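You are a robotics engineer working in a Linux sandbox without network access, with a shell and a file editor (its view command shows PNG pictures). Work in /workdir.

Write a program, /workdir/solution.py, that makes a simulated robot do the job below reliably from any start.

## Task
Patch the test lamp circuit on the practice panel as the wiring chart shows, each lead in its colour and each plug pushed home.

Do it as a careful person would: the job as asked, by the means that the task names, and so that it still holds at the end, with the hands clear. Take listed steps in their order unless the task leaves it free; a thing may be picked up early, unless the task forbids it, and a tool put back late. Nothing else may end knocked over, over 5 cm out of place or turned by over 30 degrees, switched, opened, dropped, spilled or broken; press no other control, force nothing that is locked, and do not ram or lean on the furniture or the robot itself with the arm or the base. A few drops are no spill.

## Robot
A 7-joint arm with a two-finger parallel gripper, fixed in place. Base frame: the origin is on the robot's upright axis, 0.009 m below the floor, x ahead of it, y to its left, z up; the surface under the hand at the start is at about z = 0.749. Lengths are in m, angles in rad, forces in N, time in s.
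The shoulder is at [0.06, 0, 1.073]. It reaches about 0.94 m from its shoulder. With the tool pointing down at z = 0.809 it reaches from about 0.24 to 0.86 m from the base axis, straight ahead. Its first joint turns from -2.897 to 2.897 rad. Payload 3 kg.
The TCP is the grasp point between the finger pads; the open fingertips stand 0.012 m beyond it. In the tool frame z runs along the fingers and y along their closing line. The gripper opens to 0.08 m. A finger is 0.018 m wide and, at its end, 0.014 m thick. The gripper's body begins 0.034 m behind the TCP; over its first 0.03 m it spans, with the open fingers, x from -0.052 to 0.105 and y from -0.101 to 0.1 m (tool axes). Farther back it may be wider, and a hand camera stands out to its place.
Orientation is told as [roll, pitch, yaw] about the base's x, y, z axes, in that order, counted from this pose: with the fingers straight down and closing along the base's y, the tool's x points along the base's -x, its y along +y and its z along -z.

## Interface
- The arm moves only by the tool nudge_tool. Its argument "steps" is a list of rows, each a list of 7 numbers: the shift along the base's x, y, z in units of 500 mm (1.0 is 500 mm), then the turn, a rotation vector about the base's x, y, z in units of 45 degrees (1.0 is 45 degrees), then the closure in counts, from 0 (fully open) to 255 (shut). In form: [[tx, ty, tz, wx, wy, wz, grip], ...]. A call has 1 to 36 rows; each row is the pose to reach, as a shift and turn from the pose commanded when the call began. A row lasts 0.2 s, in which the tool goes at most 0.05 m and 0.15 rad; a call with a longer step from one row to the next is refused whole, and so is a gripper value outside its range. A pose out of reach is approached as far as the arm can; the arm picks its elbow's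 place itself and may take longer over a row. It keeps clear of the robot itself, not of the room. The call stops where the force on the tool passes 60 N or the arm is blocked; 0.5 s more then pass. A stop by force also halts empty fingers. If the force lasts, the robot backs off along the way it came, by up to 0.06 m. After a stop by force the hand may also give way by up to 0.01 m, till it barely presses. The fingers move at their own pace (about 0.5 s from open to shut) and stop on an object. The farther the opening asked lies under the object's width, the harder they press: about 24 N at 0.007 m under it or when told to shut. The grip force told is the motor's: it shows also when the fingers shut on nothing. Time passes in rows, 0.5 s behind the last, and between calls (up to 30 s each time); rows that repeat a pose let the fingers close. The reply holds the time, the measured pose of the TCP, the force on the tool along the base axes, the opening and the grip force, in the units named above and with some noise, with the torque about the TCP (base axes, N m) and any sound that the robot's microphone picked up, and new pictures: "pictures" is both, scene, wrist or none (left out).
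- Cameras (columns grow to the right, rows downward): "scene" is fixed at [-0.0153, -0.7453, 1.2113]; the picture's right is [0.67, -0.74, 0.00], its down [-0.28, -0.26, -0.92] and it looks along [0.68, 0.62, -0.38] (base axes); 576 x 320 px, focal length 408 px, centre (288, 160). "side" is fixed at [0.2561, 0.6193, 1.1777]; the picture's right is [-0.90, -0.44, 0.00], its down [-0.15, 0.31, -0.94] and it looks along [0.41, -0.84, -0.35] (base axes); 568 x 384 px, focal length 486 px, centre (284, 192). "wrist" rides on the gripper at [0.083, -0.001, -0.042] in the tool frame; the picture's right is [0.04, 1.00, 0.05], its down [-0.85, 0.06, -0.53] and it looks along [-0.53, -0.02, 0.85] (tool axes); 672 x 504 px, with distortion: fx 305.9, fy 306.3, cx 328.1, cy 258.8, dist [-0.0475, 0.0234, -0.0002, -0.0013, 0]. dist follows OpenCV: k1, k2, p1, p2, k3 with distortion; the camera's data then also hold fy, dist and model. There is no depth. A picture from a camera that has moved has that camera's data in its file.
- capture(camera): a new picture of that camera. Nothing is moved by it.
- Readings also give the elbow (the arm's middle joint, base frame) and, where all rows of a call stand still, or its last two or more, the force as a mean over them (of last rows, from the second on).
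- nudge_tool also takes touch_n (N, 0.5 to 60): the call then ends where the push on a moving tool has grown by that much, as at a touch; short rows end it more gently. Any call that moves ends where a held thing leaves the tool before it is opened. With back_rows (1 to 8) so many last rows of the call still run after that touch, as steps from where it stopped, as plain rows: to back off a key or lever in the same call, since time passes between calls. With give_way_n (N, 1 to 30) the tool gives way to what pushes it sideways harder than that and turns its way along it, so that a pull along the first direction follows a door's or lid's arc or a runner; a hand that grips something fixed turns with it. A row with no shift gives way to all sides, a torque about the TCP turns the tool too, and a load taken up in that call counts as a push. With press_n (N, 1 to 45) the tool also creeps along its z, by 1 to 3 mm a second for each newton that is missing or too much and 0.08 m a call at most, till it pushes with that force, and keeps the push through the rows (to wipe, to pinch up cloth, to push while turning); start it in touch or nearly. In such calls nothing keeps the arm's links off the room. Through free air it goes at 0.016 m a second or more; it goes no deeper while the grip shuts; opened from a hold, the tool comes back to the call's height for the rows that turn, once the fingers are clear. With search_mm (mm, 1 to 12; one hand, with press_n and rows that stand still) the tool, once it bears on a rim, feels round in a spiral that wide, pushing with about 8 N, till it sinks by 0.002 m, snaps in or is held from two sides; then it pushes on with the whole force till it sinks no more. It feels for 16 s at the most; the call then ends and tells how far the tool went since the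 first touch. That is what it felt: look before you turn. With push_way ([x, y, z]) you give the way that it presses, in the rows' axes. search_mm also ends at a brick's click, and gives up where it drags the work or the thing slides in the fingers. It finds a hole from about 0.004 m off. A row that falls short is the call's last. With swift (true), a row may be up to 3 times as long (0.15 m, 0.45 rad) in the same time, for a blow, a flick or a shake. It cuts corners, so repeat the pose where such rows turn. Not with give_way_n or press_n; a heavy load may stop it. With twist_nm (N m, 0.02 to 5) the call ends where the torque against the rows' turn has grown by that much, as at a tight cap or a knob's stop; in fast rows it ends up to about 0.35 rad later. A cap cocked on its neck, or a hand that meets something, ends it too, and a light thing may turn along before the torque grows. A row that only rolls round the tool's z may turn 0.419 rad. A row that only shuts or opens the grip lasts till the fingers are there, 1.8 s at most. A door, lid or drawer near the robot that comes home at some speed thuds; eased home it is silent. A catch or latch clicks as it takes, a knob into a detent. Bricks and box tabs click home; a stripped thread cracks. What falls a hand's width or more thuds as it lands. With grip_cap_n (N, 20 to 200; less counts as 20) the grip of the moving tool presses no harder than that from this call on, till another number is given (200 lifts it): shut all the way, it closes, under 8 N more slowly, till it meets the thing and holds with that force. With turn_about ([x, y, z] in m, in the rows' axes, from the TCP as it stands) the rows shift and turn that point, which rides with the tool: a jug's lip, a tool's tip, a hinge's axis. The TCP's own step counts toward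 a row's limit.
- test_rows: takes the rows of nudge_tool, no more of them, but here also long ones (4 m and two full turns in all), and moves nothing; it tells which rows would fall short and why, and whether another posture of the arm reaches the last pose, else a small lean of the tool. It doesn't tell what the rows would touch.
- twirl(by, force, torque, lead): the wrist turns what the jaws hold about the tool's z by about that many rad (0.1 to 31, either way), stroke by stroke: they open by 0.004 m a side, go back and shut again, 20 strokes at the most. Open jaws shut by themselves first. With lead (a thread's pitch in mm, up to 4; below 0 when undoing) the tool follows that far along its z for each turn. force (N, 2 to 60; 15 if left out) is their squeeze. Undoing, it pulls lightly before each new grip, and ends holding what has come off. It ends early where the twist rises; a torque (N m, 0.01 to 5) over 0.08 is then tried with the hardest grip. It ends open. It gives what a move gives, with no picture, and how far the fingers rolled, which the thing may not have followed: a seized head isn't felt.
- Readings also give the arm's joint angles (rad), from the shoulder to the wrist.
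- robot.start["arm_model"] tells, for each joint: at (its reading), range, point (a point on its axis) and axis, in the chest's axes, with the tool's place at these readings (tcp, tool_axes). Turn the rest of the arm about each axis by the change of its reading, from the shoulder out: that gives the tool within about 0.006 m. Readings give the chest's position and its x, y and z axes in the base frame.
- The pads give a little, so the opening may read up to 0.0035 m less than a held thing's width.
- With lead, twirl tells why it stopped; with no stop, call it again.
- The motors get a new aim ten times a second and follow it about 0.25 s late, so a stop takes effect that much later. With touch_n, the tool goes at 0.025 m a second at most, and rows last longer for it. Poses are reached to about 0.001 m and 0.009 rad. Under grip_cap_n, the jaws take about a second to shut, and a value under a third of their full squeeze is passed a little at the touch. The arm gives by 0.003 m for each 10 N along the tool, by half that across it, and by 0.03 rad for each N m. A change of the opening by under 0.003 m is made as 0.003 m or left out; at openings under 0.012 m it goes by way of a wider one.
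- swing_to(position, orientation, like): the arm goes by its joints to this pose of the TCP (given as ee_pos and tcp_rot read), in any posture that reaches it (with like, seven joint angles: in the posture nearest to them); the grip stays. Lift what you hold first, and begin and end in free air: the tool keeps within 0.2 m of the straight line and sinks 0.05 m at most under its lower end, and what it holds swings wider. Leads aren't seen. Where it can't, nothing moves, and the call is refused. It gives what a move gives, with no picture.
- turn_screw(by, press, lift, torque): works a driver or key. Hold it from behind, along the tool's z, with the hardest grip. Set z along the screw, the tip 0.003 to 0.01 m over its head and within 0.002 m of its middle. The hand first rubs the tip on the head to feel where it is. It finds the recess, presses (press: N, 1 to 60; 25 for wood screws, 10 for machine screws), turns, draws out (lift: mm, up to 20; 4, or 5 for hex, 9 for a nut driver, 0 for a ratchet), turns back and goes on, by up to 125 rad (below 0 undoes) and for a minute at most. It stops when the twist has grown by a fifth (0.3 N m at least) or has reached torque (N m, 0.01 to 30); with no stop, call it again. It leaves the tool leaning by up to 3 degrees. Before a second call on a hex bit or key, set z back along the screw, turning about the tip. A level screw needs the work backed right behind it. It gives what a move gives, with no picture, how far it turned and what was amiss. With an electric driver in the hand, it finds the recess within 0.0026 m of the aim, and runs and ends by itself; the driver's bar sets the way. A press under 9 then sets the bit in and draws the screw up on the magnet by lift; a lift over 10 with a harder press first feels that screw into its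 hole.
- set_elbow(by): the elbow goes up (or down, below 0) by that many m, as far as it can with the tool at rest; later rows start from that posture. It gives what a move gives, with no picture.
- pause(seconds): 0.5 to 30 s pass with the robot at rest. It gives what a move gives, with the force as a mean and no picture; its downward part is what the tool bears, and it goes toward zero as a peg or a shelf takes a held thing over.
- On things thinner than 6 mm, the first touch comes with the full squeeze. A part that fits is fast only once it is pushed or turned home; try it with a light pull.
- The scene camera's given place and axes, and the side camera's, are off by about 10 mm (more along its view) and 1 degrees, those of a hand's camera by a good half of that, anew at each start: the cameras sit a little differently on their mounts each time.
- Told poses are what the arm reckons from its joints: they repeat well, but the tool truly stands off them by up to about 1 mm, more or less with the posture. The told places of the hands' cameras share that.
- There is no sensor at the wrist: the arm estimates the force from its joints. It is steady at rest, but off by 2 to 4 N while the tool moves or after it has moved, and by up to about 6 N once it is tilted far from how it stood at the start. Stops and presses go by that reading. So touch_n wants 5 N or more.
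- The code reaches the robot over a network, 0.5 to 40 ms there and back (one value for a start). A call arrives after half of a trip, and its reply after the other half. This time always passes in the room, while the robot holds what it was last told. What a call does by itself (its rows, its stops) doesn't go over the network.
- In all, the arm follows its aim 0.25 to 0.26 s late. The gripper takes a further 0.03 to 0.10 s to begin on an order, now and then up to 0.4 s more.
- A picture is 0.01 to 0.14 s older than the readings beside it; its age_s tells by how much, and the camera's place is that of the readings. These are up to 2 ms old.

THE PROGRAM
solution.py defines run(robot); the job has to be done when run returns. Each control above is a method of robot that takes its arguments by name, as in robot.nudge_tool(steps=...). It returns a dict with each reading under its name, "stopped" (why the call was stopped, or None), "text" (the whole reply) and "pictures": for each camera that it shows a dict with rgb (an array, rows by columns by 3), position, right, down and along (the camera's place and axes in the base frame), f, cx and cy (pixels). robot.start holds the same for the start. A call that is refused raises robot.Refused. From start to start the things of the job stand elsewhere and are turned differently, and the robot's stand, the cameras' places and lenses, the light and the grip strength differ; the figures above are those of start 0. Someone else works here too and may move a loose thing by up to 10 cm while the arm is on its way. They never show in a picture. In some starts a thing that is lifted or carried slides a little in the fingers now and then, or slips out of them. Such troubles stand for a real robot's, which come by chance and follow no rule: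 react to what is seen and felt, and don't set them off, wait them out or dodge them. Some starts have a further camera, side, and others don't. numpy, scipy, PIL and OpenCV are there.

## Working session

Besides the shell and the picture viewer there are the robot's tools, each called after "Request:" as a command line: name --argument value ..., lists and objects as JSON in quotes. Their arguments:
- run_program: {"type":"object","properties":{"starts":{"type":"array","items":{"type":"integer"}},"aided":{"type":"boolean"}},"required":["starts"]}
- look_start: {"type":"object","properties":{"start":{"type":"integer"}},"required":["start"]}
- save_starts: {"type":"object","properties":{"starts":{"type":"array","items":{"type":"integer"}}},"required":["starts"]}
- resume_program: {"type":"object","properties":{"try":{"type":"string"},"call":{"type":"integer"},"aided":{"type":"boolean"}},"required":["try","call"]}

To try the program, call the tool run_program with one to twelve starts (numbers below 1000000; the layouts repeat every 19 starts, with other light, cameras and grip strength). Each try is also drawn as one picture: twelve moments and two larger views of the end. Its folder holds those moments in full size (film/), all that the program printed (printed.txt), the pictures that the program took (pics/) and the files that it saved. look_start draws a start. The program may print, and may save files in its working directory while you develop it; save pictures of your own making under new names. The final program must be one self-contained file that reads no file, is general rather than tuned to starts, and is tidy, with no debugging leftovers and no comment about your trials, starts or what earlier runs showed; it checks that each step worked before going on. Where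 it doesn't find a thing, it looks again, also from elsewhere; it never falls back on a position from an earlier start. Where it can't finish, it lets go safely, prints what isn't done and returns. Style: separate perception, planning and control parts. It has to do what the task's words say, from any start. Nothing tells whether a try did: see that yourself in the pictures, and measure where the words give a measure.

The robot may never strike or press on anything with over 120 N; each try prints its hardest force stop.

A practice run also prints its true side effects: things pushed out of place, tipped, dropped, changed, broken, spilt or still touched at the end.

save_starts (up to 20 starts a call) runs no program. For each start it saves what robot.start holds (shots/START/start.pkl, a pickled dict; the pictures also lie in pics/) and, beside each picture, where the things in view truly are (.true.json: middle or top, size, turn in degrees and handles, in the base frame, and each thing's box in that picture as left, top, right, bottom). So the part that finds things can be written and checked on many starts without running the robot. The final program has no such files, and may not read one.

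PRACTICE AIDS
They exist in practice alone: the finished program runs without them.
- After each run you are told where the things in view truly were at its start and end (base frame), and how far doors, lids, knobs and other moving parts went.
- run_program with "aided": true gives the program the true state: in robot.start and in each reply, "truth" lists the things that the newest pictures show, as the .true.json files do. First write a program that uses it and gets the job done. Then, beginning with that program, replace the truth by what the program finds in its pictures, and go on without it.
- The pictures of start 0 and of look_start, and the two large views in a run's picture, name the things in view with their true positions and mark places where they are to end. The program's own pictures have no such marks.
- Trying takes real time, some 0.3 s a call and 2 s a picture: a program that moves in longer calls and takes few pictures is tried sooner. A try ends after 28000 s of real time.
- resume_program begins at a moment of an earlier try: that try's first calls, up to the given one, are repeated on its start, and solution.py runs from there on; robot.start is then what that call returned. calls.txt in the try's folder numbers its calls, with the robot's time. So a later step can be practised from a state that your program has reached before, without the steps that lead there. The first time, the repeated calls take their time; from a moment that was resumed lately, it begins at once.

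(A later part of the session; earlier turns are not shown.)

```bash
cd /workdir; cat parts/p5_job.py
```

```text
class Surveyor:
    """Takes the hand camera to viewpoints, and to further ones where a thing is not found."""

    OVERVIEW = ((0.0, 0.0, 0.17), 0.0, 0.4)

    def __init__(self, arm):
        self.arm = arm
        self.mount, self.panel, self.marks, self.white = np.zeros(6), None, None, None

    @property
    def view(self):
        return View(self.arm.picture, self.mount)

    def look(self, place, yaw=0.0, pitch=0.0):
        self.arm.travel([self.panel.world(place)], turn(self.panel.yaw + yaw, pitch), look=True)
        return self.view

    def upright(self, place):
        return Barrel(self.panel.world(place), UP, self.panel.scale)

    def colour_of(self, barrel):
        return colour_name(barrel.paint(self.view) / self.white)

    def glimpses(self):
        """Rough frames of the panel, from the start picture and from a row of lookouts."""
        yield find_panel(self.view)
        for reach, bearing in itertools.product((0.5, 0.58), (0.0, 0.5, -0.5, 1.0, -1.0)):
            self.arm.travel([turn(bearing).apply([reach, 0.0, 1.1])], turn(bearing), look=True)
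            yield find_panel(self.view)

    def survey_panel(self):
        viewpoints = (self.OVERVIEW, ((0.02, 0.04, 0.13), 0.7), ((0.0, 0.0, 0.08), 0.0),
                      ((0.02, -0.04, 0.13), -0.7), ((-0.04, 0.0, 0.2), 0.0, -0.2))
        for rough in filter(None, self.glimpses()):
            self.panel, pictures = rough, []
            for viewpoint in viewpoints:
                self.look(*viewpoint)
                pictures.append(self.arm.picture)
            fitted = calibrate(pictures, rough.origin)
            if fitted:
                self.mount, self.panel = fitted
                overview = View(pictures[0], self.mount)
                whites = paper_white(overview, self.panel.world(SOCKETS), np.eye(3)[:2])
                self.white, self.marks = np.median(whites, axis=0), print_marks(overview, self.panel)
                DEBUG('cal', self.mount, self.panel, self.white)
                return
        raise Trouble("the panel was not found")

    def follow_panel(self):
        """See in the newest picture whether the panel has moved; False if it does not show."""
        found = track_panel(self.view, self.panel, self.marks)
        DEBUG('follow', found)
        if found and abs(found.world(SOCKETS) - self.panel.world(SOCKETS)).max() > 0.001:
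            self.panel = found
        return found is not None

    def refind_panel(self):
        for viewpoint in (self.OVERVIEW, ((-0.04, 0.06, 0.25), 0.0, 0.2), ((0.0, -0.06, 0.25), 0.0, 0.4)):
            self.look(*viewpoint)
            if self.follow_panel():
                return
        raise Trouble("the panel was not found again")

    def survey_chart(self):
        for viewpoint in (((0.04, 0.0, 0.24), 0.0, -0.44), ((0.0, 0.0, 0.24), 0.0, -0.6),
                          ((0.02, 0.06, 0.26), -0.2, -0.4), ((0.02, -0.06, 0.2), 0.2, -0.6)):
            links = read_chart(self.look(*viewpoint), self.panel)
            DEBUG('chart', links)
            if links:
                return links
            self.follow_panel()
        raise Trouble("the chart could not be read")

    def survey_rack(self, holes):
        """The holes of one rack, and the leads that stand in neighbouring pairs of them."""
        colours, shifts = [None] * len(holes), []
        for offset in ((0.04, 0.05, 0.12), (0.04, -0.05, 0.12), (0.06, 0.0, 0.15), (0.02, 0.0, 0.12)):
            view = self.look(holes.mean(0) + offset)
            barrels = [fit_upright(view, self.upright(hole), self.white) for hole in holes]
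            seen = {k: barrel for k, barrel in enumerate(barrels) if barrel}
            if len(seen) <= len(holes) / 2:
                self.refind_panel()
                continue
            for k, barrel in seen.items():
                colours[k] = self.colour_of(barrel)
                shifts.append(self.panel.local(barrel.foot) - holes[k])
            DEBUG('rack', list(colours))
            if all(colours) and colours[::2] == colours[1::2]:
                break
        if shifts:
            holes = holes + np.median(shifts, axis=0)
        return list(holes), [tuple(Plug(colours[k] or colours[k + 1], hole) for hole in holes[k:k + 2])
                             for k in range(0, len(holes), 2) if any(colours[k:k + 2])]

    def locate(self, plug):
        """The plug as it stands or leans in its hole."""
        self.arm.travel([self.panel.world(over(plug.place))], turn(self.panel.yaw + 0.5), rest=0)
        for yaws in ((0.5, -0.5), (-0.15, 0.85)):
            views = [self.look(plug.place + UP * 0.072, yaw) for yaw in yaws]
            barrel = fit_leaning(views, self.upright(plug.place), self.white)
            DEBUG('locate', barrel, barrel and self.colour_of(barrel))
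            if barrel and self.colour_of(barrel) == plug.colour:
                return barrel
        raise Trouble("the plug was not found in its hole")

    def find_hole(self, place):
        """The middle of the socket or rack hole that the hand is above."""
        radius = (RING_RADIUS if on_panel(place) else HOLE_RADIUS) * self.panel.scale
        found = fit_disc(self.view, self.panel.world(place), radius)
        for yaw in (0.4, -0.4):
            if found is None:
                self.follow_panel()
                found = fit_disc(self.look(over(place), yaw), self.panel.world(place), radius)
        DEBUG('hole', None if found is None else (found - self.panel.world(place)) * 1e3)
        if found is None and not self.follow_panel():
            raise Trouble("the hole was not found")
        return place if found is None else self.panel.local(found)

    def measure_hold(self, held):
        """How the plug sits in the fingers now; if it has slid, see it against other backdrops."""
        arm, here = self.arm, self.arm.aim
        views = [self.view.relative_to(arm.position, arm.attitude)]
        if still_held(views[0], held, self.white):
            return held
        for shift in ((-0.035, 0.0, 0.0), (0.0, 0.0, -0.015)):
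            arm.travel([here + turn(self.panel.yaw).apply(shift)], look=True)
            views.append(self.view.relative_to(arm.position, arm.attitude))
        slid = fit_slid(views, held, self.white)
        DEBUG('slid', held, slid)
        return slid or held

    def looks_home(self, plug):
        """Whether the newest picture shows the plug, in its colour, right down on its socket."""
        seated = self.upright(plug.place)
        gap = gap_under(self.view, seated, self.white)
        DEBUG('gap', plug.colour, gap and gap * 1e3)
        return gap is not None and abs(gap) < HOME_TOLERANCE and self.colour_of(seated) == plug.colour


class Patcher:
    """Carries plugs from the racks to the sockets and pushes them home."""

    def __init__(self, robot):
        self.arm = Arm(robot)
        self.surveyor = Surveyor(self.arm)
        self.links, self.holes, self.leads = [], [], []
        self.held = None

    @property
    def panel(self):
        return self.surveyor.panel

    @property
    def plugs(self):
        return [plug for lead in self.leads for plug in lead]

    def mate(self, plug):
        return self.plugs[self.plugs.index(plug) ^ 1]

    def rise(self):
        place = self.panel.local(self.arm.aim)
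        self.arm.move([self.panel.world(over(place, max(place[2], CARRY_HEIGHT)))], pace=0.03, look=True)

    def let_go(self):
        self.arm.grip(APPROACH_OPENING)
        self.held = None
        self.rise()

    def gripping(self):
        return 0.6 < self.arm.opening / (2 * PLUG_RADIUS * self.panel.scale) < 1.1

    def check_grip(self):
        if not self.gripping():
            raise Trouble("the plug is not between the fingers")

    def pick(self, barrel):
        """Take a standing plug by its top, leaning with it, and draw it out of its hole."""
        arm, lean = self.arm, turn(-self.panel.yaw).apply(barrel.axis)
        attitude = turn(self.panel.yaw, np.arctan2(lean[0], lean[2]))
        back, pin = attitude.apply(UP), barrel.along(-0.25)
        squared = Barrel(pin + back * np.linalg.norm(barrel.foot - pin), back, barrel.scale)
        between = (barrel.grip_point + squared.grip_point) / 2
        arm.set_opening(APPROACH_OPENING + np.linalg.norm(barrel.grip_point - squared.grip_point))
        arm.settle(between + back * 0.022, attitude)
        arm.travel([between], pace=0.012)
        DEBUG('at grip', (arm.position - between) * 1e3, arm.force)
        if np.linalg.norm(arm.position - between) > 0.003:
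            raise Trouble("the fingers met something on the way to the plug")
        arm.set_opening(0.0)
        arm.travel([squared.grip_point], rest=3)
        self.check_grip()
        self.held = squared.relative_to(arm.position, arm.attitude)
        self.held.foot[1] = self.held.axis[1] = 0.0
        arm.travel([arm.aim + back * 0.025], pace=0.012, rest=0)

    def carry(self, plug, goal):
        """Take the held plug to above the goal; if the cord catches, go back the same way."""
        arm = self.arm
        way = self.panel.world(plan_carry(self.panel.local(arm.aim), goal, self.mate(plug), self.plugs))
        arm.travel(way, turn(self.panel.yaw), pace=0.03, look=True)
        DEBUG('carried', arm.force)
        if np.linalg.norm(arm.force) > SNAG_PULL:
            arm.travel(way[::-1], pace=0.03)
            raise Trouble("the cord was caught")

    def enter(self, hole, reach):
        """Put the held plug upright into the hole and push it down; gives the gap that is left."""
        arm, pin = self.arm, PIN_LENGTH * self.panel.scale
        attitude = turn(self.panel.yaw, -self.held.pitch)
        seat = self.panel.world(hole) - attitude.apply(self.held.foot)

        def started():
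            return arm.position[2] < seat[2] + pin - PIN_POINT

        arm.settle(seat + UP * (pin + 0.004), attitude)
        arm.lower_to(seat[2] + pin - 0.007)
        DEBUG('enter', (arm.position - seat) * 1e3, arm.force)
        if not started():
            arm.feel_for_hole(reach)
            DEBUG('felt', (arm.position - seat) * 1e3, arm.force)
        if not started():
            arm.push_down(seat, (FIRM_PUSH,))
        if started() and on_panel(hole):
            arm.lower_to(seat[2] + 0.003)
            arm.push_down(seat, (24, 33, 42))
        elif started():
            arm.lower_to(seat[2] - 0.001)
        return arm.position[2] - seat[2]

    def insert(self, goal):
        """Get the held plug's pin into the hole at the goal; gives the hole's true place."""
        for reach in (0.003, 0.005):
            self.check_grip()
            hole = self.surveyor.find_hole(goal)
            self.held = self.surveyor.measure_hold(self.held)
            if self.enter(hole, reach) < PIN_LENGTH / 2:
                self.check_grip()
                return hole
            self.rise()
        raise Trouble("the pin did not find its hole")

    def press_top(self, plug):
        """Push the plug home with the tips of the shut fingers; True if its top ends low enough."""
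        arm, snaps = self.arm, self.arm.snaps
        seat = self.surveyor.upright(plug.place).along(1.0) + UP * FINGER_REACH
        arm.set_opening(0.0)
        arm.travel([self.panel.world(over(plug.place))], turn(self.panel.yaw))
        arm.settle(seat + UP * 0.012, turn(self.panel.yaw))
        arm.lower_to(seat[2] + 0.003)
        arm.push_down(seat, (22, 33, 43, 53))
        gap = arm.position[2] - seat[2]
        DEBUG('top', gap * 1e3, arm.snaps > snaps)
        self.rise()
        return arm.snaps > snaps or abs(gap) < HOME_TOLERANCE

    def transfer(self, plug, goal):
        """Take the plug to a rack hole and stand it there, or to a socket and push it home."""
        snaps = self.arm.snaps
        if self.held is None:
            self.pick(self.surveyor.locate(plug))
        self.carry(plug, goal)
        plug.place = self.insert(goal)
        self.let_go()
        if on_panel(goal):
            plug.home = (self.arm.snaps > snaps and self.surveyor.looks_home(plug)) or self.press_top(plug)
        else:
            self.surveyor.locate(plug)

    def set_down(self):
        """Give up a held plug gently: lower it till it bears on something, then open."""
        if self.held and self.gripping():
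            self.arm.move([self.arm.aim - UP * 0.15], pace=0.005, touch_n=7)
        self.let_go()

    def persist(self, plug, goal, tries=3):
        """Transfer the plug; after a trouble, back off, look again and go on from there."""
        for _ in range(tries):
            try:
                return self.transfer(plug, goal)
            except Trouble as trouble:
                print(f"With a {plug.colour} plug: {trouble}.")
            if self.held and self.gripping():
                self.rise()
            else:
                self.let_go()
                self.surveyor.refind_panel()
        self.set_down()
        raise Trouble(f"gave up on a {plug.colour} lead")

    def patch(self, lead, sockets):
        free = [hole for hole in self.holes
                if all(np.linalg.norm(hole - plug.place) > 0.01 for plug in self.plugs)]
        for plug, goal in plan_moves(lead, sockets, free):
            DEBUG('PLUG', plug.colour, np.linalg.norm(SOCKETS - goal, axis=1).argmin() if on_panel(goal) else 'P')
            self.persist(plug, goal)

    def inspect(self):
        """Look at each seated plug once more, and press those that are not plainly home."""
        self.arm.set_opening(0.08)
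        self.surveyor.refind_panel()
        doubtful = [plug for plug in self.plugs if on_panel(plug.place)]
        for y in (0.09, 0.0, -0.09):
            self.surveyor.look((-0.03, y, 0.11))
            doubtful = [plug for plug in doubtful if not (
                plug.home and abs(plug.place[1] - y) < 0.05 and self.surveyor.looks_home(plug))]
        for plug in doubtful:
            plug.home = self.press_top(plug)

    def work(self):
        self.surveyor.survey_panel()
        self.links = self.surveyor.survey_chart()
        for rack in RACK_HOLES:
            holes, leads = self.surveyor.survey_rack(rack)
            self.holes += holes
            self.leads += leads
        if not self.leads:
            raise Trouble("no leads were found")
        for lead, sockets in assign_leads(self.links, self.leads):
            try:
                self.patch(lead, sockets)
            except Trouble as trouble:
                print(f"Going on without it: {trouble}.")
        self.inspect()

    def withdraw(self):
        if self.panel:
            self.set_down()
            self.arm.set_opening(0.08)
            self.arm.move([self.panel.world((0.02, 0.0, 0.18))], turn(self.panel.yaw, 0.3), look=True)

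    def report(self):
        missing = open_links(self.links, self.leads)
        for colour, first, second in missing:
            print(f"Not done: the {colour} lead from {SOCKET_NAMES[first]} to {SOCKET_NAMES[second]}.")
        if not missing:
            print("All leads are patched and home." if self.links else "Not done: no lead is patched.")


def run(robot):
    patcher = Patcher(robot)
    try:
        patcher.work()
    except (Trouble, robot.Refused) as trouble:
        print(f"Stopped: {trouble}.")
    patcher.withdraw()
    patcher.report()
```

```bash
cd /workdir; cat parts/p1_panel.py
```

```text
# --------------------------------------------------------------------------------------------
# Perception
# --------------------------------------------------------------------------------------------

class View:
    """A picture with its camera model; mount is a shift and turn that correct the told pose."""

    def __init__(self, picture, mount=(0.0,) * 6):
        told = np.array([picture["right"], picture["down"], picture["along"]]).T
        told = Rotation.from_matrix(told).as_matrix()
        self.origin = np.array(picture["position"]) + told @ mount[:3]
        self.axes = told @ Rotation.from_rotvec(mount[3:]).as_matrix()
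        self.focal = np.array([picture["f"], picture.get("fy", picture["f"])])
        self.centre = np.array([picture["cx"], picture["cy"]])
        self.dist = np.array(picture.get("dist", np.zeros(5)), float)
        self.rgb = picture["rgb"]

    def relative_to(self, position, attitude):
        view = copy.copy(self)
        view.origin = attitude.inv().apply(self.origin - position)
        view.axes = attitude.inv().as_matrix() @ self.axes
        return view

    def project(self, points):
        local = (np.asarray(points) - self.origin) @ self.axes
        depth = np.maximum(local[..., 2], 1e-3)
        x, y = local[..., 0] / depth, local[..., 1] / depth
        r2 = np.minimum(x * x + y * y, 3.0)
        k1, k2, p1, p2, k3 = self.dist
        gain = 1 + r2 * (k1 + r2 * (k2 + r2 * k3))
        bent = np.stack([x * gain + 2 * p1 * x * y + p2 * (r2 + 2 * x * x),
                         y * gain + 2 * p2 * x * y + p1 * (r2 + 2 * y * y)], -1)
        return bent * self.focal + self.centre

    def pixels(self, uv):
        """Colours at picture places; NaN outside the picture."""
        grid = np.asarray(uv, np.float32).reshape(-1, np.shape(uv)[-2], 2).clip(-9, 9999)
        colours = cv2.remap(self.rgb.astype(np.float32), grid[..., 0], grid[..., 1],
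                            cv2.INTER_LINEAR, borderValue=(np.nan,) * 3)
        return colours.reshape(np.shape(uv)[:-1] + (3,))

    def colours(self, points):
        return self.pixels(self.project(points))


@dataclass
class Frame:
    """Place, turn and size of a part of the kit."""
    origin: np.ndarray
    yaw: float
    scale: float = 1.0

    def world(self, local):
        return self.origin + self.scale * np.asarray(local) @ turn(self.yaw).as_matrix().T

    def local(self, world):
        return (np.asarray(world) - self.origin) @ turn(self.yaw).as_matrix() / self.scale


def level_circle(count):
    angles = np.linspace(0, 2 * np.pi, count, endpoint=False)
    return np.stack([np.cos(angles), np.sin(angles), np.zeros(count)], -1)


def dark_spots(view, origin, axes, reach, pitch=0.0015, most=70):
    """Socket-sized dark spots on a plane, as complex numbers along the plane's two axes."""
    a, b = np.meshgrid(*(np.arange(-r, r, pitch) for r in reach), indexing="ij")
    flat = view.colours(origin + np.stack([a, b], -1) @ axes).min(-1)
    shade = cv2.GaussianBlur(np.log(np.nan_to_num(flat) + 20), (0, 0), 1.0)

    def around(radius):
        shifts = np.round(level_circle(12)[:, :2] * radius / pitch).astype(int)
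        return np.sort([np.roll(shade, shift, (0, 1)) for shift in shifts], axis=0)

    contrast = around(1.5 * RING_RADIUS)[3] - around(0.55 * RING_RADIUS)[-2]
    contrast = cv2.GaussianBlur(np.where(np.isnan(flat), 0, contrast.clip(0)), (0, 0), 2.0)
    peaks = (contrast == cv2.dilate(contrast, np.ones((11, 11)))) & (contrast > 0.04)
    return (a + 1j * b)[peaks][np.argsort(-contrast[peaks])[:most]]


def match_layout(spots, sizes, tolerance, within=np.inf):
    """Lay the socket pattern over the spots; gives each socket's spot, NaN where there is none."""
    layout = SOCKETS[:, 0] + 1j * SOCKETS[:, 1]
    best, best_score = np.full(len(layout), np.nan, complex), 0.0
    if len(spots) < 4:
        return best
    tree = cKDTree(np.c_[spots.real, spots.imag])
    for i, j in itertools.combinations(range(len(layout)), 2):
        factor = (spots[None] - spots[:, None]) / (layout[j] - layout[i])
        fits = (abs(factor) > sizes[0]) & (abs(factor) < sizes[1]) & (factor.real > 0)
        if abs(layout[j] - layout[i]) < 0.15 or not fits.any():
            continue
        laid = spots[np.nonzero(fits)[0], None] + factor[fits][:, None] * (layout - layout[i])
        miss, nearest = tree.query(np.stack([laid.real, laid.imag], -1))
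        score = (1 - (miss / tolerance) ** 2).clip(0).sum(1) * (abs(laid.mean(1)) < within)
        k = score.argmax()
        if score[k] > best_score:
            best, best_score = np.where(miss[k] < tolerance, spots[nearest[k]], np.nan), score[k]
    return best


def find_panel(view, centre=PANEL_SEARCH_CENTRE, within=np.inf, least=10):
    """Rough frame of the panel from one picture, or None."""
    spots = dark_spots(view, centre, np.eye(3)[:2], (0.4, 0.75))
    found = match_layout(spots, (0.8, 1.2), 0.006, within)
    seen = ~np.isnan(found)
    if seen.sum() < least:
        return None
    factor, shift = np.polyfit(SOCKETS[seen, 0] + 1j * SOCKETS[seen, 1], found[seen], 1)
    on_plane = centre + [shift.real, shift.imag, 0.0]
    return Frame(view.origin + (on_plane - view.origin) / abs(factor), np.angle(factor))


def fit_disc(view, guess, size):
    """Middle of the dark level disc of this radius near the guess, or None if it is not plain."""
    spokes, centre, radius = level_circle(48), np.array(guess), size
    for span in (min(0.9 * size, 0.005), 0.002, 0.0015):
        radii = size + np.linspace(-span, span, 41)
        shade = view.colours(centre + spokes[:, None] * radii[:, None]).mean(-1)
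        if np.isnan(shade).any():
            return None
        rise = cv2.GaussianBlur(np.gradient(shade, axis=1), (0, 1), 0.008 / span)
        edge = (centre + spokes * radii[rise.argmax(1), None])[:, :2]
        fit = least_squares(lambda x: np.linalg.norm(edge - x[:2], axis=1) - x[2],
                            [*centre[:2], radius], loss="cauchy", f_scale=0.0003)
        centre[:2], radius = fit.x[:2], fit.x[2]
    round_enough = np.mean(abs(fit.fun) < 0.0005) > 0.8
    return centre if round_enough and abs(radius - size) < 0.0008 else None


def calibrate(pictures, near):
    """Fit the hand camera's mount and the panel's frame to the rings in several pictures."""
    sightings = []
    for picture in pictures:
        view = View(picture)
        rough = find_panel(view, near, within=0.045, least=6)
        if rough is None:
            continue
        rings = [fit_disc(view, guess, RING_RADIUS) for guess in rough.world(SOCKETS)]
        seen = [k for k, ring in enumerate(rings) if ring is not None]
        if len(seen) >= 6:
            sightings.append((picture, seen, view.project([rings[k] for k in seen]), rough))
    if len(sightings) < 4:
        return None

    def misfit(x):
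        sockets = Frame(x[6:9], x[9], x[10]).world(SOCKETS)
        errors = [(View(picture, x[:6]).project(sockets[seen]) - uv).ravel()
                  for picture, seen, uv, _ in sightings]
        return np.concatenate(errors + [x[:3] / 0.02, x[3:6] / 0.04])

    rough = sightings[0][3]
    fit = least_squares(misfit, np.r_[np.zeros(6), rough.origin, rough.yaw, 1.0],
                        loss="soft_l1", f_scale=0.5, x_scale="jac")
    if np.median(abs(fit.fun)) > 0.5:
        return None
    return fit.x[:6], Frame(fit.x[6:9], fit.x[9], fit.x[10])


def print_marks(view, panel, margin=0.0, pitch=0.0008):
    """Places in the panel's frame, and looks, of the telling marks on and around its face."""
    low, high = PANEL_FACE + [[-margin], [margin]]
    x, y = np.meshgrid(*(np.arange(a, b, pitch) for a, b in zip(low, high)))
    flat = np.nan_to_num(view.colours(panel.world(np.stack([x, y, 0 * x], -1))).mean(-1))
    grey = np.uint8((220 * flat / max(np.percentile(flat, 98), 1.0)).clip(0, 255))
    marks, looks = cv2.SIFT_create().detectAndCompute(grey, None)
    return low + pitch * np.reshape([mark.pt for mark in marks], (-1, 2)), looks


def track_panel(view, panel, known_marks):
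    """The panel's frame as it is now, found by its known marks; None if they do not show."""
    (known, known_looks), (places, looks) = known_marks, print_marks(view, panel, margin=0.13)
    pairs = cv2.BFMatcher(crossCheck=True).match(known_looks, looks) if len(places) else []
    if len(pairs) < 30:
        return None
    change, agreeing = cv2.estimateAffinePartial2D(known[[pair.queryIdx for pair in pairs]],
                                                   places[[pair.trainIdx for pair in pairs]],
                                                   ransacReprojThreshold=0.0012)
    if change is None or agreeing.sum() < 30:
        return None
    return Frame(panel.world([*change[:, 2], 0.0]),
                 panel.yaw + np.arctan2(change[1, 0], change[0, 0]), panel.scale)


def paper_white(view, centres, axes):
    """Colour of the white face round each of the given spots."""
    around = view.colours(centres[:, None] + 2.0 * RING_RADIUS * level_circle(24)[:, :2] @ axes)
    return np.percentile(np.nan_to_num(around), 75, axis=1)


def colour_name(balanced):
    """Name of a colour that is given as a share of white."""
    hue, saturation, value = cv2.cvtColor(np.float32([[balanced]]), cv2.COLOR_RGB2HSV)[0, 0]
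    if saturation * value < 0.1 or saturation < 0.35:
        return "black" if value < 0.6 else "white"
    hues = {"red": 0, "yellow": 48, "green": 130, "blue": 220}
    return min(hues, key=lambda name: abs((hue - hues[name] + 180) % 360 - 180))


def line_cover(view, a, b, normal, ink, white):
    """How fully the best arc from a to b lies on ink of the given colour."""
    t = np.linspace(0, 1, 40)[:, None]
    bulges = np.linspace(-0.5, 0.5, 81)[:, None, None]
    arcs = view.colours(a + t * (b - a) + 4 * t * (1 - t) * bulges * np.cross(normal, b - a))
    inked = np.linalg.norm(arcs - ink, axis=-1) < 0.55 * np.linalg.norm(white - ink)
    return inked.mean(1).max()


def read_chart(view, panel):
    """The chart's links as (colour, socket, socket), or None if they are not all plain."""
    axes = turn(panel.yaw).apply([[np.sin(CHART_LEAN), 0, np.cos(CHART_LEAN)], [0, 1, 0]])
    origin = panel.world(CHART_SEARCH_CENTRE)
    found = match_layout(dark_spots(view, origin, axes, (0.2, 0.35)), (0.65, 1.5), 0.016)
    if np.isnan(found).any():
        return None
    dots = origin + np.c_[found.real, found.imag] @ axes
    inks = view.colours(dots[:, None] + 0.003 * level_circle(8)[:, :2] @ axes).mean(1)
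    whites = paper_white(view, dots, axes)
    names = [colour_name(shade) for shade in inks / whites]
    covers = [(line_cover(view, dots[i], dots[j], np.cross(*axes), inks[i], whites[i]), i, j)
              for i, j in itertools.combinations(range(len(dots)), 2) if names[i] == names[j]]
    links, free = [], set(range(len(dots)))
    for cover, i, j in sorted(covers, reverse=True):
        if cover > 0.85 and {i, j} <= free:
            links.append((names[i], i, j))
            free -= {i, j}
    return None if free else links
```

```bash
cd /workdir; cat parts/p2_plug.py; cat harness.py util.py build.sh
```

```text
# Stretches of a barrel's outline, which runs round the foot, up, round the top and down.
ABOVE_FOOT = np.r_[18:52]
CLEAR_OF_PADS = np.r_[0:17, 30:40, 53:56]


@dataclass
class Barrel:
    """A plug's round body: the middle of the end with the pin, and the way to the other end."""
    foot: np.ndarray
    axis: np.ndarray
    scale: float

    def along(self, share):
        return self.foot + np.multiply.outer(share, self.axis) * PLUG_LENGTH * self.scale

    @property
    def tip(self):
        return self.along(-PIN_LENGTH / PLUG_LENGTH)

    @property
    def grip_point(self):
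        return self.along(1.0) - self.axis * GRIP_BELOW_TOP

    @property
    def pitch(self):
        return np.arctan2(self.axis[0], self.axis[2])

    def relative_to(self, position, attitude):
        back = attitude.inv()
        return Barrel(back.apply(self.foot - position), back.apply(self.axis), self.scale)

    def moved(self, change):
        """The barrel shifted by change[:3] and turned about its middle by change[3:]."""
        axis = Rotation.from_rotvec(change[3:]).apply(self.axis)
        foot = self.along(0.5) + change[:3] - axis * PLUG_LENGTH * self.scale / 2
        return Barrel(foot, axis, self.scale)

    def outline(self, view):
        """Picture places round the barrel's silhouette, and their outward normals."""
        radius, sight = PLUG_RADIUS * self.scale, view.origin - self.foot
        height = sight @ self.axis
        facing = unit(sight - height * self.axis)
        sideways = np.cross(self.axis, facing)
        graze = np.arccos(min(radius / max(sight @ facing, 1e-9), 0.95))
        steps = (np.arange(14) + 0.5) / 14

        def end(start, face_seen):
            return start + (2 * np.pi * np.sign(start) * face_seen - 2 * start) * steps

        angles = np.r_[end(-graze, height < 0), graze + 0 * steps,
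                       end(graze, height > PLUG_LENGTH * self.scale), -graze + 0 * steps]
        spine = self.along(np.r_[0 * steps, 0.06 + 0.92 * steps, 1 + 0 * steps, 0.98 - 0.92 * steps])
        rim = np.outer(np.cos(angles), facing) + np.outer(np.sin(angles), sideways)
        gaze = spine + radius * rim - view.origin
        slope = np.arctan2(abs(np.sum(gaze * rim, 1)), abs(gaze @ self.axis))[:, None]
        fillet = np.repeat([FOOT_FILLET, 0, -TOP_FILLET, 0], len(steps))[:, None] * self.scale
        uv = view.project(spine + (radius - abs(fillet) * (1 - np.cos(slope))) * rim
                          + fillet * (1 - np.sin(slope)) * self.axis)
        normals = unit(np.roll(uv, -1, 0) - np.roll(uv, 1, 0))[:, ::-1] * [1, -1]
        return uv, normals * np.sign(np.sum(normals * (uv - uv.mean(0))))

    def paint(self, view):
        """The colour that the picture shows where the barrel is."""
        return np.median(np.nan_to_num(view.colours(self.along(np.linspace(0.1, 0.9, 25)))), axis=0)


def tint(colours, white):
    """Colours as chromaticity and a little brightness, so that shading counts for little."""
    balanced = colours / white + 0.04
    total = balanced.sum(-1, keepdims=True)
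    return np.concatenate([balanced / total, 0.12 * np.log(total)], -1)


def likeness(colours, paint, white):
    """1 where a colour is the given paint, falling to 0 as it differs."""
    gap = np.linalg.norm(tint(colours, white) - tint(paint, white), axis=-1)
    return np.nan_to_num(1 / (1 + (gap / 0.17) ** 3))


def find_edges(view, barrel, white, span):
    """Near each place of the outline, the sharpest edge at which the barrel's paint ends."""
    uv, normals = barrel.outline(view)
    per_metre = view.focal[0] / np.linalg.norm(barrel.along(0.5) - view.origin)
    margin = int(2 * (2 + 0.0008 * per_metre))
    half = int(2 * (1.5 + span * per_metre))
    offsets = np.arange(-half - margin, half + margin + 1) / 2
    across = view.pixels(uv[:, None] + normals[:, None] * offsets[:, None])
    shown = ~np.isnan(across).any((1, 2))
    across = cv2.GaussianBlur(np.nan_to_num(across), (0, 3), 1.4, sigmaY=0.7)
    like = likeness(across, barrel.paint(view), white)
    fall = like[:, :-2 * margin] - like[:, 2 * margin:]
    sharp = np.linalg.norm(np.gradient((across / white + 0.02) ** 0.7, axis=1), axis=-1)
    score = sharp[:, margin:-margin] * fall.clip(0, 0.25)
    offsets, score = offsets[margin + 1:-margin - 1], np.where(
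        score[:, 1:-1] > np.maximum(score[:, :-2], score[:, 2:]).clip(0.001), score[:, 1:-1], 0)
    found = offsets[(np.sqrt(score) * np.exp(-(2 * offsets / half) ** 2)).argmax(1), None]
    return uv + normals * found, normals, shown & score.any(1)


def fit_barrel(views, guess, white, play, reach=0.005, part=slice(None)):
    """Fit a barrel to its edges; play holds the likely changes of pose, one to a row.

    Gives the barrel and the share of its outline that lies on an edge.
    """
    amounts = np.zeros(len(play))
    for span in (reach, reach * 0.6, 0.002, 0.001):
        barrel = guess.moved(amounts @ play)
        edges = [[item[part] for item in find_edges(view, barrel, white, span)] for view in views]

        def misfit(x):
            tried = guess.moved(x @ play)
            return np.concatenate([np.sum((tried.outline(view)[0][part] - uv) * normals, 1) * clear
                                   for view, (uv, normals, clear) in zip(views, edges)])

        def softened(x, knee=600 * span):
            errors = misfit(x)
            return np.r_[np.sign(errors) * knee * np.sqrt(np.log1p((errors / knee) ** 2)), x]

        amounts = least_squares(softened, amounts, max_nfev=15).x
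    on_edge = np.concatenate([clear for *_, clear in edges]) & (abs(misfit(amounts)) < 1.5)
    return guess.moved(amounts @ play), on_edge.mean()


def fit_upright(view, guess, white):
    """The plug that stands upright near the guess, or None."""
    barrel, share = fit_barrel([view], guess, white, np.eye(6)[:2] * 0.005, part=ABOVE_FOOT)
    return barrel if share > 0.5 else None


def fit_leaning(views, upright, white):
    """The plug that has its pin in the same hole as the upright one but may lean, or None."""
    lever = (PLUG_LENGTH + PIN_LENGTH) * upright.scale / 2
    leans = 0.12 * np.array([[lever, 0, 0, 0, 1, 0], [0, -lever, 0, 1, 0, 0]])
    play = np.vstack([leans, np.eye(6)[:3] * 0.0005])
    fits = [fit_barrel(views, upright.moved(lean), white, play, reach=0.003)
            for lean in (np.zeros(6), *leans, *-leans)]
    barrel, share = max(fits, key=lambda fit: fit[1])
    return barrel if share > 0.6 else None


def pin_evidence(views, barrel, white):
    """How much more a thin stripe shows in all views just before the pin's tip than beyond it."""
    middle = barrel.tip + np.linspace(-0.0045, 0.0035, 16)[:, None, None] * barrel.axis
    stripes = []
    for view in views:
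        sideways = unit(np.cross(barrel.axis, view.origin - barrel.tip))
        shade = np.nan_to_num(view.colours(middle + np.linspace(-0.003, 0.003, 9)[:, None] * sideways))
        stripes += [np.linalg.norm((shade[:, 2:-2] - shade[:, [side]]) / white, axis=-1).mean(1)
                    for side in (0, -1)]
    stripe = np.log(0.03 + np.min(stripes, axis=0))
    return stripe[8:].mean() - stripe[:8].mean()


def still_held(hand_view, held, white):
    """Whether the plug sits between the pads as believed; all in the hand's frame."""
    play = np.diag([0.0004, 0.0004, 0.0008, 0, 0.02, 0])[[0, 1, 2, 4]]
    barrel, share = fit_barrel([hand_view], held, white, play, part=CLEAR_OF_PADS)
    DEBUG('held', held, barrel, share)
    return share > 0.7 and np.linalg.norm(barrel.tip - held.tip) < 0.002


def fit_slid(hand_views, held, white):
    """The plug after it has slid and pivoted between the pads, or None if it is not plain."""
    def merit(fit):
        slide = np.linalg.norm(fit[0].along(0.5) - held.along(0.5))
        return fit[1] + 0.5 * pin_evidence(hand_views, fit[0], white) - (slide / 0.02) ** 2

    play = np.eye(6)[:3] * [[0.005], [0.0004], [0.005]]
    guesses = [held.moved(np.array([0, 0, -0.002, 0, pivot, 0])) for pivot in np.linspace(-0.6, 0.6, 25)]
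    barrel, share = max((fit_barrel(hand_views, guess, white, play, 0.008, CLEAR_OF_PADS)
                         for guess in guesses), key=merit)
    return barrel if share > 0.55 else None


def gap_under(view, seated, white):
    """How far a plug stands above the given seated one, or None if it is not plain."""
    play = np.eye(6)[:3] * [[0.0002], [0.0002], [0.005]]
    fits = [fit_barrel([view], seated.moved(rise), white, play, 0.003, ABOVE_FOOT)
            for rise in (np.zeros(6), play[2])]
    barrel, share = max(fits, key=lambda fit: fit[1])
    return barrel.foot[2] - seated.foot[2] if share > 0.6 else None

_run = run
def run(robot):
    import pickle, inspect, dataclasses
    log, notes = [], []
    def pack(name, kw, r):
        r = dict(r); r['pictures'] = {k: {**v, 'rgb': cv2.imencode('.jpg', v['rgb'], [1, 97, cv2.IMWRITE_JPEG_SAMPLING_FACTOR, cv2.IMWRITE_JPEG_SAMPLING_FACTOR_444])[1]} for k, v in r.get('pictures', {}).items()}
        where = [f.function for f in inspect.stack(0)[2:9] if f.function not in ('send', 'move', 'run', '<module>', 'travel')]
        log.append((name, kw, r, where))
    class Proxy:
        start = {k: v for k, v in robot.start.items() if k != 'truth'}; Refused = robot.Refused
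        def __getattr__(self, name):
            def call(**kw):
                r = getattr(robot, name)(**kw); pack(name, kw, r)
                return {k: v for k, v in r.items() if k != 'truth'}
            return call
    import builtins
    globals()['print'] = lambda *a, **k: builtins.print(f'[{len(log)-1}]', *a, **k)
    globals()['DEBUG'] = lambda *a: notes.append((len(log) - 1,) + tuple(dataclasses.astuple(x) if dataclasses.is_dataclass(x) else x for x in a))
    np.set_printoptions(precision=4, suppress=True, linewidth=200)
    pack('start', {}, robot.start)
    try:
        _run(Proxy())
    finally:
        pickle.dump(log, open('log.pkl', 'wb')); pickle.dump(notes, open('notes.pkl', 'wb'))
import pickle, numpy as np, cv2
def load(s): return pickle.load(open(f'/workdir/shots/{s}/start.pkl','rb'))
def save(p,im): cv2.imwrite(p,np.ascontiguousarray(im[...,::-1]) if im.ndim==3 else im)
def up(im,k): return cv2.resize(im,None,fx=k,fy=k,interpolation=cv2.INTER_CUBIC)
def grid(ims,n):
    h=max(i.shape[0] for i in ims); w=max(i.shape[1] for i in ims)
    r=(len(ims)+n-1)//n
    o=np.zeros((r*h,n*w,3),np.uint8)
    for k,i in enumerate(ims):
        if i.ndim==2: i=np.dstack([i]*3)
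        o[k//n*h:k//n*h+i.shape[0],k%n*w:k%n*w+i.shape[1]]=i
    return o
def loadlog(d):
    L=pickle.load(open(d+'/log.pkl','rb'))
    class Lazy(dict):
        def __getitem__(s,k):
            v=dict.__getitem__(s,k)
            return cv2.imdecode(v,1) if k=='rgb' else v
    for n,kw,r,w in L: r['pictures']={k:Lazy(v) for k,v in r['pictures'].items()}
    return L
def notes(d): return pickle.load(open(d+'/notes.pkl','rb'))
def ctx(d):
    import src
    L=loadlog(d); N=notes(d); c=[n for n in N if n[1]=='cal'][0]
    m,F,w=c[2],src.Frame(*c[3]),c[4]
    return L,N,m,F,w,(lambda i: src.View(L[i][2]['pictures']['wrist'],m))
def crop(v,p,barrels=(),text='',h=60,wd=50,k=2,gam=.7):
    c=v.project(p).astype(int); c=np.clip(c,-50,[720,550]); P=300
    im=up(np.pad(v.rgb,((P,P),(P,P),(0,0)))[c[1]+P-h:c[1]+P+h,c[0]+P-wd:c[0]+P+wd],k)
    im=(255*(im/255)**gam).astype(np.uint8)
    for b,col in zip(barrels,((0,255,0),(255,0,255),(0,255,255))):
        if b is not None:
            for u in b.outline(v)[0]: cv2.circle(im,tuple(((u-c+[wd,h]+.5)*k-.5).round().astype(int).tolist()),1,col,-1)
    cv2.putText(im,text,(2,12),0,.4,(0,0,0),3);cv2.putText(im,text,(2,12),0,.4,(255,255,255)); return im
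cd /workdir; cat parts/p[0-9]*.py > src.py; cat src.py $1 harness.py > solution.py; python3 -c "import solution"
```

```bash
cd /workdir; python3 marg.py 013_start21 013_start27 013_start{112..121}
```

```text
013_start21 snaps 12 SLID9@20:-6deg[-2.6  0.3  0.9] T@35:-0.2S SLID10@46:-3deg[-1.9  0.6 -1.4] T@133:-0.3 SLID7@146:-3deg[-1.   0.3  0.6] SLID8@165:-3deg[-0.8  0.4  0.5] follow0.4 T@277:-0.4 [-0.2 -0.6 -0.1 -0.3 -0.2 -0.4 -0.2 -0.2 -0.3  2.1 -0.2 -0.5]
013_start27 snaps 12 follow0.5 [-0.1 -0.5 -0.4 -0.2  0.  -0.2 -0.2  0.1 -0.1 -0.5 -0.6  0.3]
013_start112 snaps 12 follow0.2 [-0.1 -0.6 -0.2 -0.4 -0.1 -0.8 -0.3 -0.1 -0.1 -0.4 -0.6 -0.3]
013_start113 snaps 12 follow1.4 [ 0.1  0.4  1.8  1.3 -0.2  0.6  1.   2.  -0.2 -0.1 -0.4 -1. ]
013_start114 snaps 12 T@124:0.4 follow0.2 [-0.4 -0.6 -0.3 -0.8  0.2 -0.6 -0.3 -0.3 -0.3 -0.3 -0.2 -0.1]
013_start115 snaps 12 follow1.4 [ 0.1 -0.1 -0.4  0.5  1.8  0.1 -0.5  0.6  0.9 -0.7 -0.   0.9]
013_start116 snaps 12 follow0.3 [-0.5 -0.7 -0.6 -0.7  0.4 -0.8 -0.6  0.1 -0.1 -0.5 -0.2  0.3]
013_start117 snaps 12 felt9:5 felt6:6 T@131:0.2 follow0.2 [-0.2 -0.5 -0.1 -0.6  0.2 -0.5 -0.3  0.2 -0.4 -0.6 -0.6 -0.1]
013_start118 snaps 12 felt11:6 felt6:5 follow0.2 T@252:0.2 [ 2.2 -0.5 -0.4 -0.8 -0.1 -0.9 -0.5 -0.2 -0.8 -0.6 -1.  -0.1]
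013_start119 snaps 12 follow0.2 [-0.7 -0.8 -0.4 -0.  -0.4 -0.9 -0.7  0.4 -0.3 -0.4 -0.6 -0.1]
013_start120 snaps 12 felt11:6 follow0.2 [ 0.4 -0.2  0.1  0.7 -0.4 -0.6 -0.3  0.  -0.8 -0.5 -0.6 -1. ]
013_start121 snaps 12 follow0.1 T@269:-0.4 [-0.3 -0.7 -0.6 -0.1  0.6 -0.3  0.1  3.5 -0.5 -0.4 -0.6  0.1]
Fcarry   [2.7 3.3 3.  3.3 4.  3.1 3.5 3.6 2.9 2.2 3.8 2.9 2.3]
enter    [-1.2 -3.7 -3.9 -1.  -4.3 -0.9 -3.8 -4.2 -4.5 -4.2 -6.4 -4.6 -3.9]
griperr  [0.9 1.2 1.1 1.  0.9 1.1 1.  1.  1.1 1.  1.1 1.1 1.2]
held     [0.8 2.1 0.7 0.8 0.7 0.9 0.9 0.7 0.9 1.3 0.6 0.7 0.8]
hole     [0.4 0.5 0.7 0.6 1.1 1.3 0.7 0.7 1.2 1.3 0.6 0.9 1. ]
lean     [ 1.1  1.   0.5  9.5  1.1  9.   1.4 10.   0.7 10.1  1.5  0.8  9.1]
lift     [0.5 0.3 0.6 0.9 0.1 0.8 0.2 1.  0.8 1.  0.9 0.6 1.4]
miss%    [36.7 20.  16.7 23.3 16.7 26.7 30.  30.  16.7 23.3 23.3 23.3 20. ]
push     [39.4 31.6 33.9 32.  36.4 31.8 32.7 31.  36.6 35.5 38.4 37.6]
```

View /workdir/v/a.png

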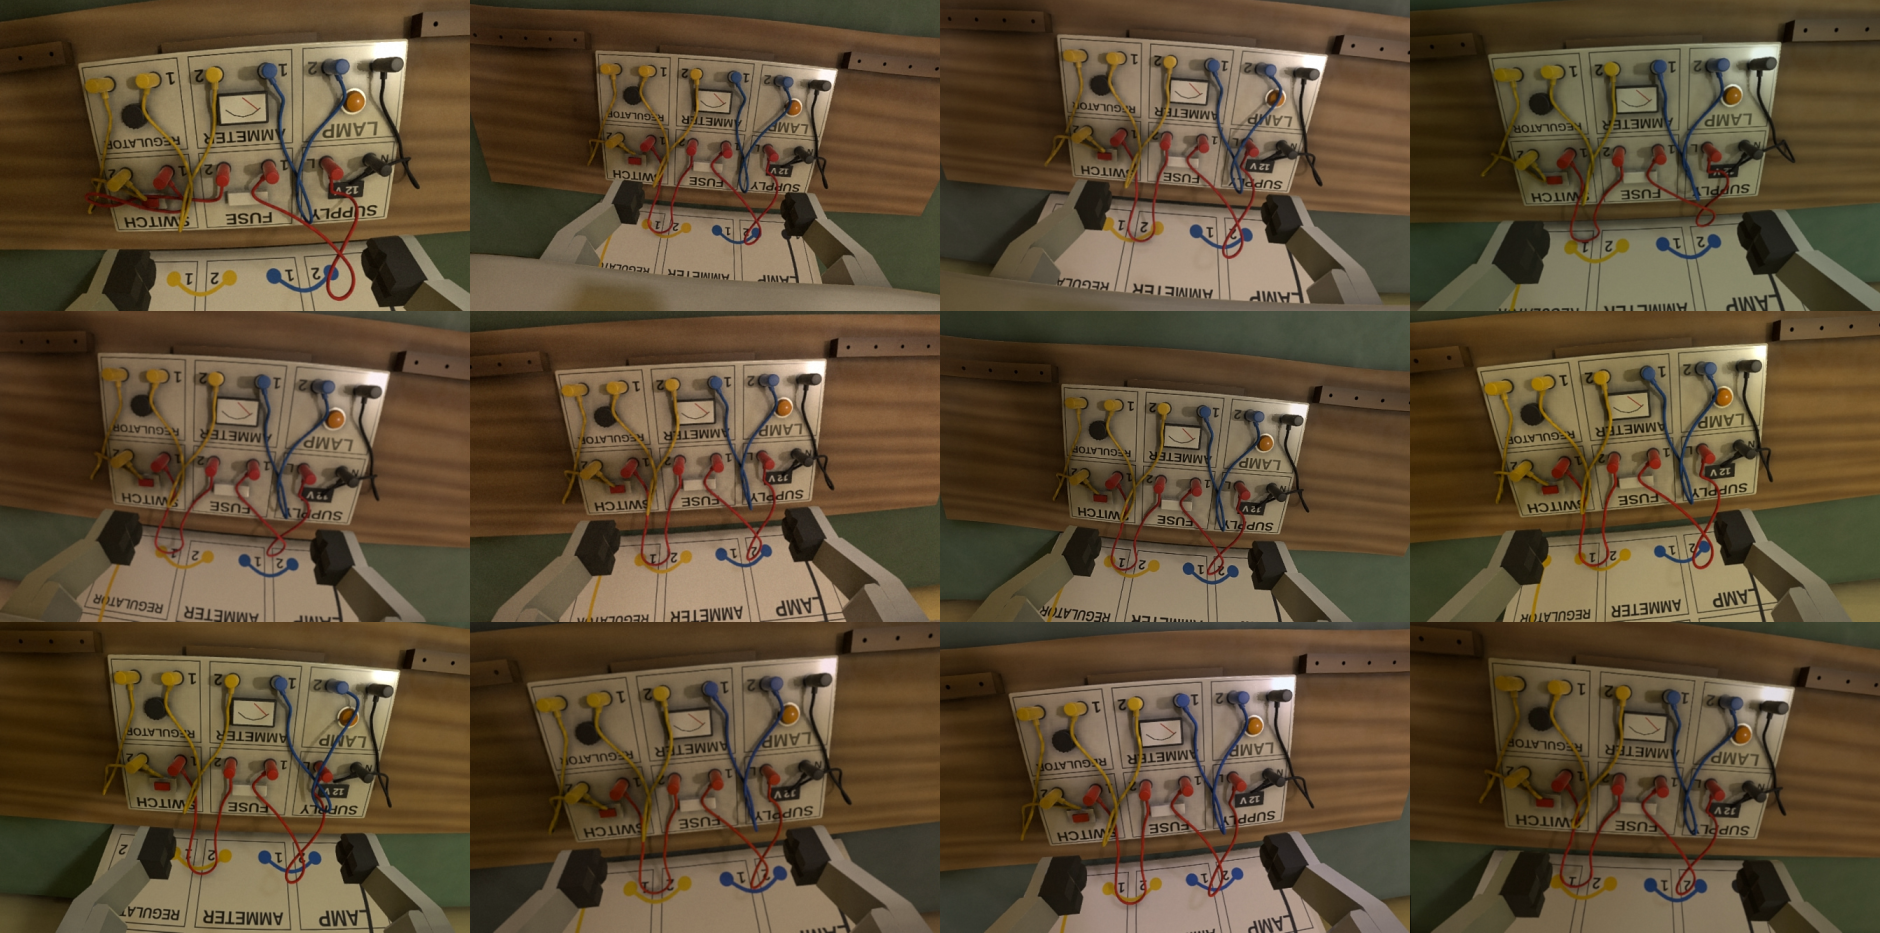

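```bash
cd /workdir; ls runs/013_start21; cat runs/013_start21/printed.txt; cat note.py tr.py summ.py inj1.py inj2.py drops.py
```

```text
calls.txt
film
film.png
log.pkl
notes.pkl
pics
printed.txt
solution.py
[281] All leads are patched and home.
import pickle,sys,numpy as np
np.set_printoptions(precision=1,suppress=True,linewidth=200)
N=pickle.load(open(sys.argv[1]+'/notes.pkl','rb'))
a,b=int(sys.argv[2]),int(sys.argv[3]); tags=sys.argv[4:]
def f(x):
    if isinstance(x,tuple) and len(x)==3 and np.shape(x[1])==(3,): return f'B{x[0]*1e3}{np.degrees(x[1][:2])}'
    if isinstance(x,float): return f'{x:.2f}'
    return str(x)
for n in N:
    if a<=n[0]<=b and (not tags or n[1] in tags): print(*map(f,n))
from util import *
import sys
d,name=sys.argv[1],sys.argv[2]
L=loadlog(d); last=None
a=int(sys.argv[3]) if len(sys.argv)>3 else 0
for i,(n,kw,r,w) in enumerate(L):
    if r.get('truth') and r['pictures'] and i>=a:
        t=[(x['centre'],x['yaw'],x['tilt']) for x in r['truth'] if x['name']==name+' patch plug']
        if t!=last and t: print(i,r['ee_pos'],r['gripper_width'],t)
        last=t
import pickle,sys
for d in sys.argv[1:]:
  N=pickle.load(open(f'runs/{d}/notes.pkl','rb')); print(d,end=' ')
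  for n in N:
    if n[1]=='PLUG': print(f'|{n[3]}:',end='')
    if n[1]=='felt': print('F',end=' ')
    if n[1]=='push': print(f'{n[3][2]:.0f}@{n[4][2]:.1f}'+'S'*n[5]+'!'*(not n[6]),end=' ')
    if n[1]=='top': print(f'T{n[2]:.1f}',end=' ')
    if n[1]=='gap': print(f'g{n[3] and round(n[3],1)}',end=' ')
    if n[1] in('hole','locate') and n[2] is None: print('NO'+n[1],end=' ')
    if n[1]=='held' and n[3] is None: print('NOheld',end=' ')
  print()

_carry = Patcher.carry
COUNT = [0]
class Stop(Exception): pass
def carry(self, plug, goal):
    k = COUNT[0]; COUNT[0] += 1
    rng = np.random.default_rng(int(abs(self.arm.robot.start['pictures']['scene']['position'][0]) * 1e5))
    when, share = rng.integers(0, 13), rng.uniform(0.05, 1.0)
    if k != when:
        return _carry(self, plug, goal)
    way = np.vstack([self.arm.aim, self.panel.world(plan_carry(plug.place, goal, self.mate(plug), self.plugs))])
    t = np.r_[0, np.cumsum(np.linalg.norm(np.diff(way, axis=0), axis=1))]; t /= t[-1]
    end = [np.interp(share, t, c) for c in way.T]
    self.arm.travel(np.vstack([way[t < share], end]), turn(self.panel.yaw), pace=0.03)
    self.arm.grip(0.03); self.arm.set_opening(0.08)
    print('drop', when, round(share, 2), plug.colour)
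    spot = (self.panel.local(end) + self.mate(plug).place) / 2
    DEBUG('drop', plug.colour, self.panel.local(end), self.mate(plug).place, [(p.colour, p.place) for p in self.plugs if p is not plug])
    for dy in (0, 0.07, -0.07):
        self.surveyor.look((0.03, spot[1] + dy, 0.17), 0, 0.3)
    raise Stop
Patcher.carry = carry
def run(robot):
    try: Patcher(robot).work()
    except Stop: pass

def run(robot):
    P = Patcher(robot); S, arm = P.surveyor, P.arm
    rng = np.random.default_rng(int(abs(robot.start['pictures']['scene']['position'][0]) * 1e5))
    S.survey_panel(); F = S.panel
    for rack in RACK_HOLES:
        holes, leads = S.survey_rack(rack)
        for plug in [p for l in leads for p in l]:
            b = S.locate(plug)
            if b is None: continue
            pitch = rng.uniform(-.45, .55)
            if abs(plug.place[1]) < .29: pitch = np.clip(pitch, -.3, .55)
            att = turn(F.yaw, -pitch)
            g = b.grip_point + UP * rng.uniform(-.001, .007) + turn(F.yaw).apply([rng.uniform(-.003, .003), 0, 0])
            arm.set_opening(APPROACH_OPENING); arm.settle(g + UP * .025, att); arm.travel([g], pace=.012)
            arm.set_opening(0); arm.travel([g], rest=3)
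            held = b.relative_to(arm.position, arm.attitude)
            arm.travel([g + UP * .03], pace=.012)
            sg = np.sign(plug.place[1])
            for k, spot in enumerate(((-.049, sg * (.134 if abs(plug.place[1]) > .3 else .086), .092), (-.088, plug.place[1], .092), (-.17, plug.place[1], .06))):
                S.look(spot); DEBUG('slid', k, plug.colour, held, arm.opening)
            arm.travel([g + UP * .05], att); arm.settle(g + UP * .022, att); arm.move([g], pace=.005)
            P.let_go()
from util import *
from src import *
np.set_printoptions(precision=3,suppress=True,linewidth=200)
ims=[]
for s in range(25,35):
    L,N,m,F,w,V=ctx(f'runs/012_start{s}'); n=[n for n in N if n[1]=='drop'][0]
    t=[(F.local(x['centre']),x['tilt']) for x in L[-3][2]['truth'] if x['name']==n[2]+' patch plug']
    t=[x for x in t if min(np.linalg.norm(x[0][:2]-p[:2]) for c,p in n[5])>.006]
    print(s,n[2],n[3],n[4],t,[l for l in L[n[0]][2]['text'].splitlines() if 'heard' in l])
    im=(255*(V(len(L)-3).rgb[40:420]/255)**.7).astype(np.uint8); cv2.putText(im,f'{s} {n[2]}',(2,14),0,.55,(255,255,255)); ims.append(cv2.resize(im,None,fx=.75,fy=.75,interpolation=cv2.INTER_AREA))
print([x for x in L[-3][2]['truth'] if 'blue patch plug' in x['name']])
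save('v/b.png',grid(ims,4))
```

```bash
cd /workdir; cat > release.sh <<'E'
cd /workdir; cat parts/p[0-9]*.py | grep -v DEBUG > solution.py; python3 -c "import solution"; awk 'length>100{print FILENAME":"FNR": "$0}' solution.py; python3 -m pyflakes solution.py 2>/dev/null; wc -l solution.py
E
sh release.sh; grep -n "heard" -r runs/013_start21/calls.txt | head; head -5 runs/013_start21/calls.txt
```

```text
solution.py:349:         spine = self.along(np.r_[0 * steps, 0.06 + 0.92 * steps, 1 + 0 * steps, 0.98 - 0.92 * steps])
solution.py:444:         shade = np.nan_to_num(view.colours(middle + np.linspace(-0.003, 0.003, 9)[:, None] * sideways))
solution.py:465:     guesses = [held.moved(np.array([0, 0, -0.002, 0, pivot, 0])) for pivot in np.linspace(-0.6, 0.6, 25)]
solution.py:522:         crossings = sum([passes(mover.place, anchor.place, first), passes(anchor.place, first, second)])
solution.py:572:             if not any(lead[0].colour == colour and sockets_of(lead) == set(sockets) for lead in leads)]
solution.py:651:         """Push straight down, ever harder, till the tool bears firmly at the seat; then ease off."""
solution.py:721:                 self.white, self.marks = np.median(whites, axis=0), print_marks(overview, self.panel)
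solution.py:733:         for viewpoint in (self.OVERVIEW, ((-0.04, 0.06, 0.25), 0.0, 0.2), ((0.0, -0.06, 0.25), 0.0, 0.4)):
solution.py:751:         for offset in ((0.04, 0.05, 0.12), (0.04, -0.05, 0.12), (0.06, 0.0, 0.15), (0.02, 0.0, 0.12)):
solution.py:765:         return list(holes), [tuple(Plug(colours[k] or colours[k + 1], hole) for hole in holes[k:k + 2])
solution.py:806:         return gap is not None and abs(gap) < HOME_TOLERANCE and self.colour_of(seated) == plug.colour
solution.py:831:         self.arm.move([self.panel.world(over(place, max(place[2], CARRY_HEIGHT)))], pace=0.03, look=True)
solution.py:867:         way = self.panel.world(plan_carry(self.panel.local(arm.aim), goal, self.mate(plug), self.plugs))
solution.py:929:             plug.home = (self.arm.snaps > snaps and self.surveyor.looks_home(plug)) or self.press_top(plug)
solution.py:992:             self.arm.move([self.panel.world((0.02, 0.0, 0.18))], turn(self.panel.yaw, 0.3), look=True)
solution.py:997:             print(f"Not done: the {colour} lead from {SOCKET_NAMES[first]} to {SOCKET_NAMES[second]}.")
solution.py:999:             print("All leads are patched and home." if self.links else "Not done: no lead is patched.")
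1009 solution.py
1 3.4 s nudge_tool
2 5.7 s nudge_tool
3 8.0 s nudge_tool
4 10.2 s nudge_tool
5 12.5 s nudge_tool
```

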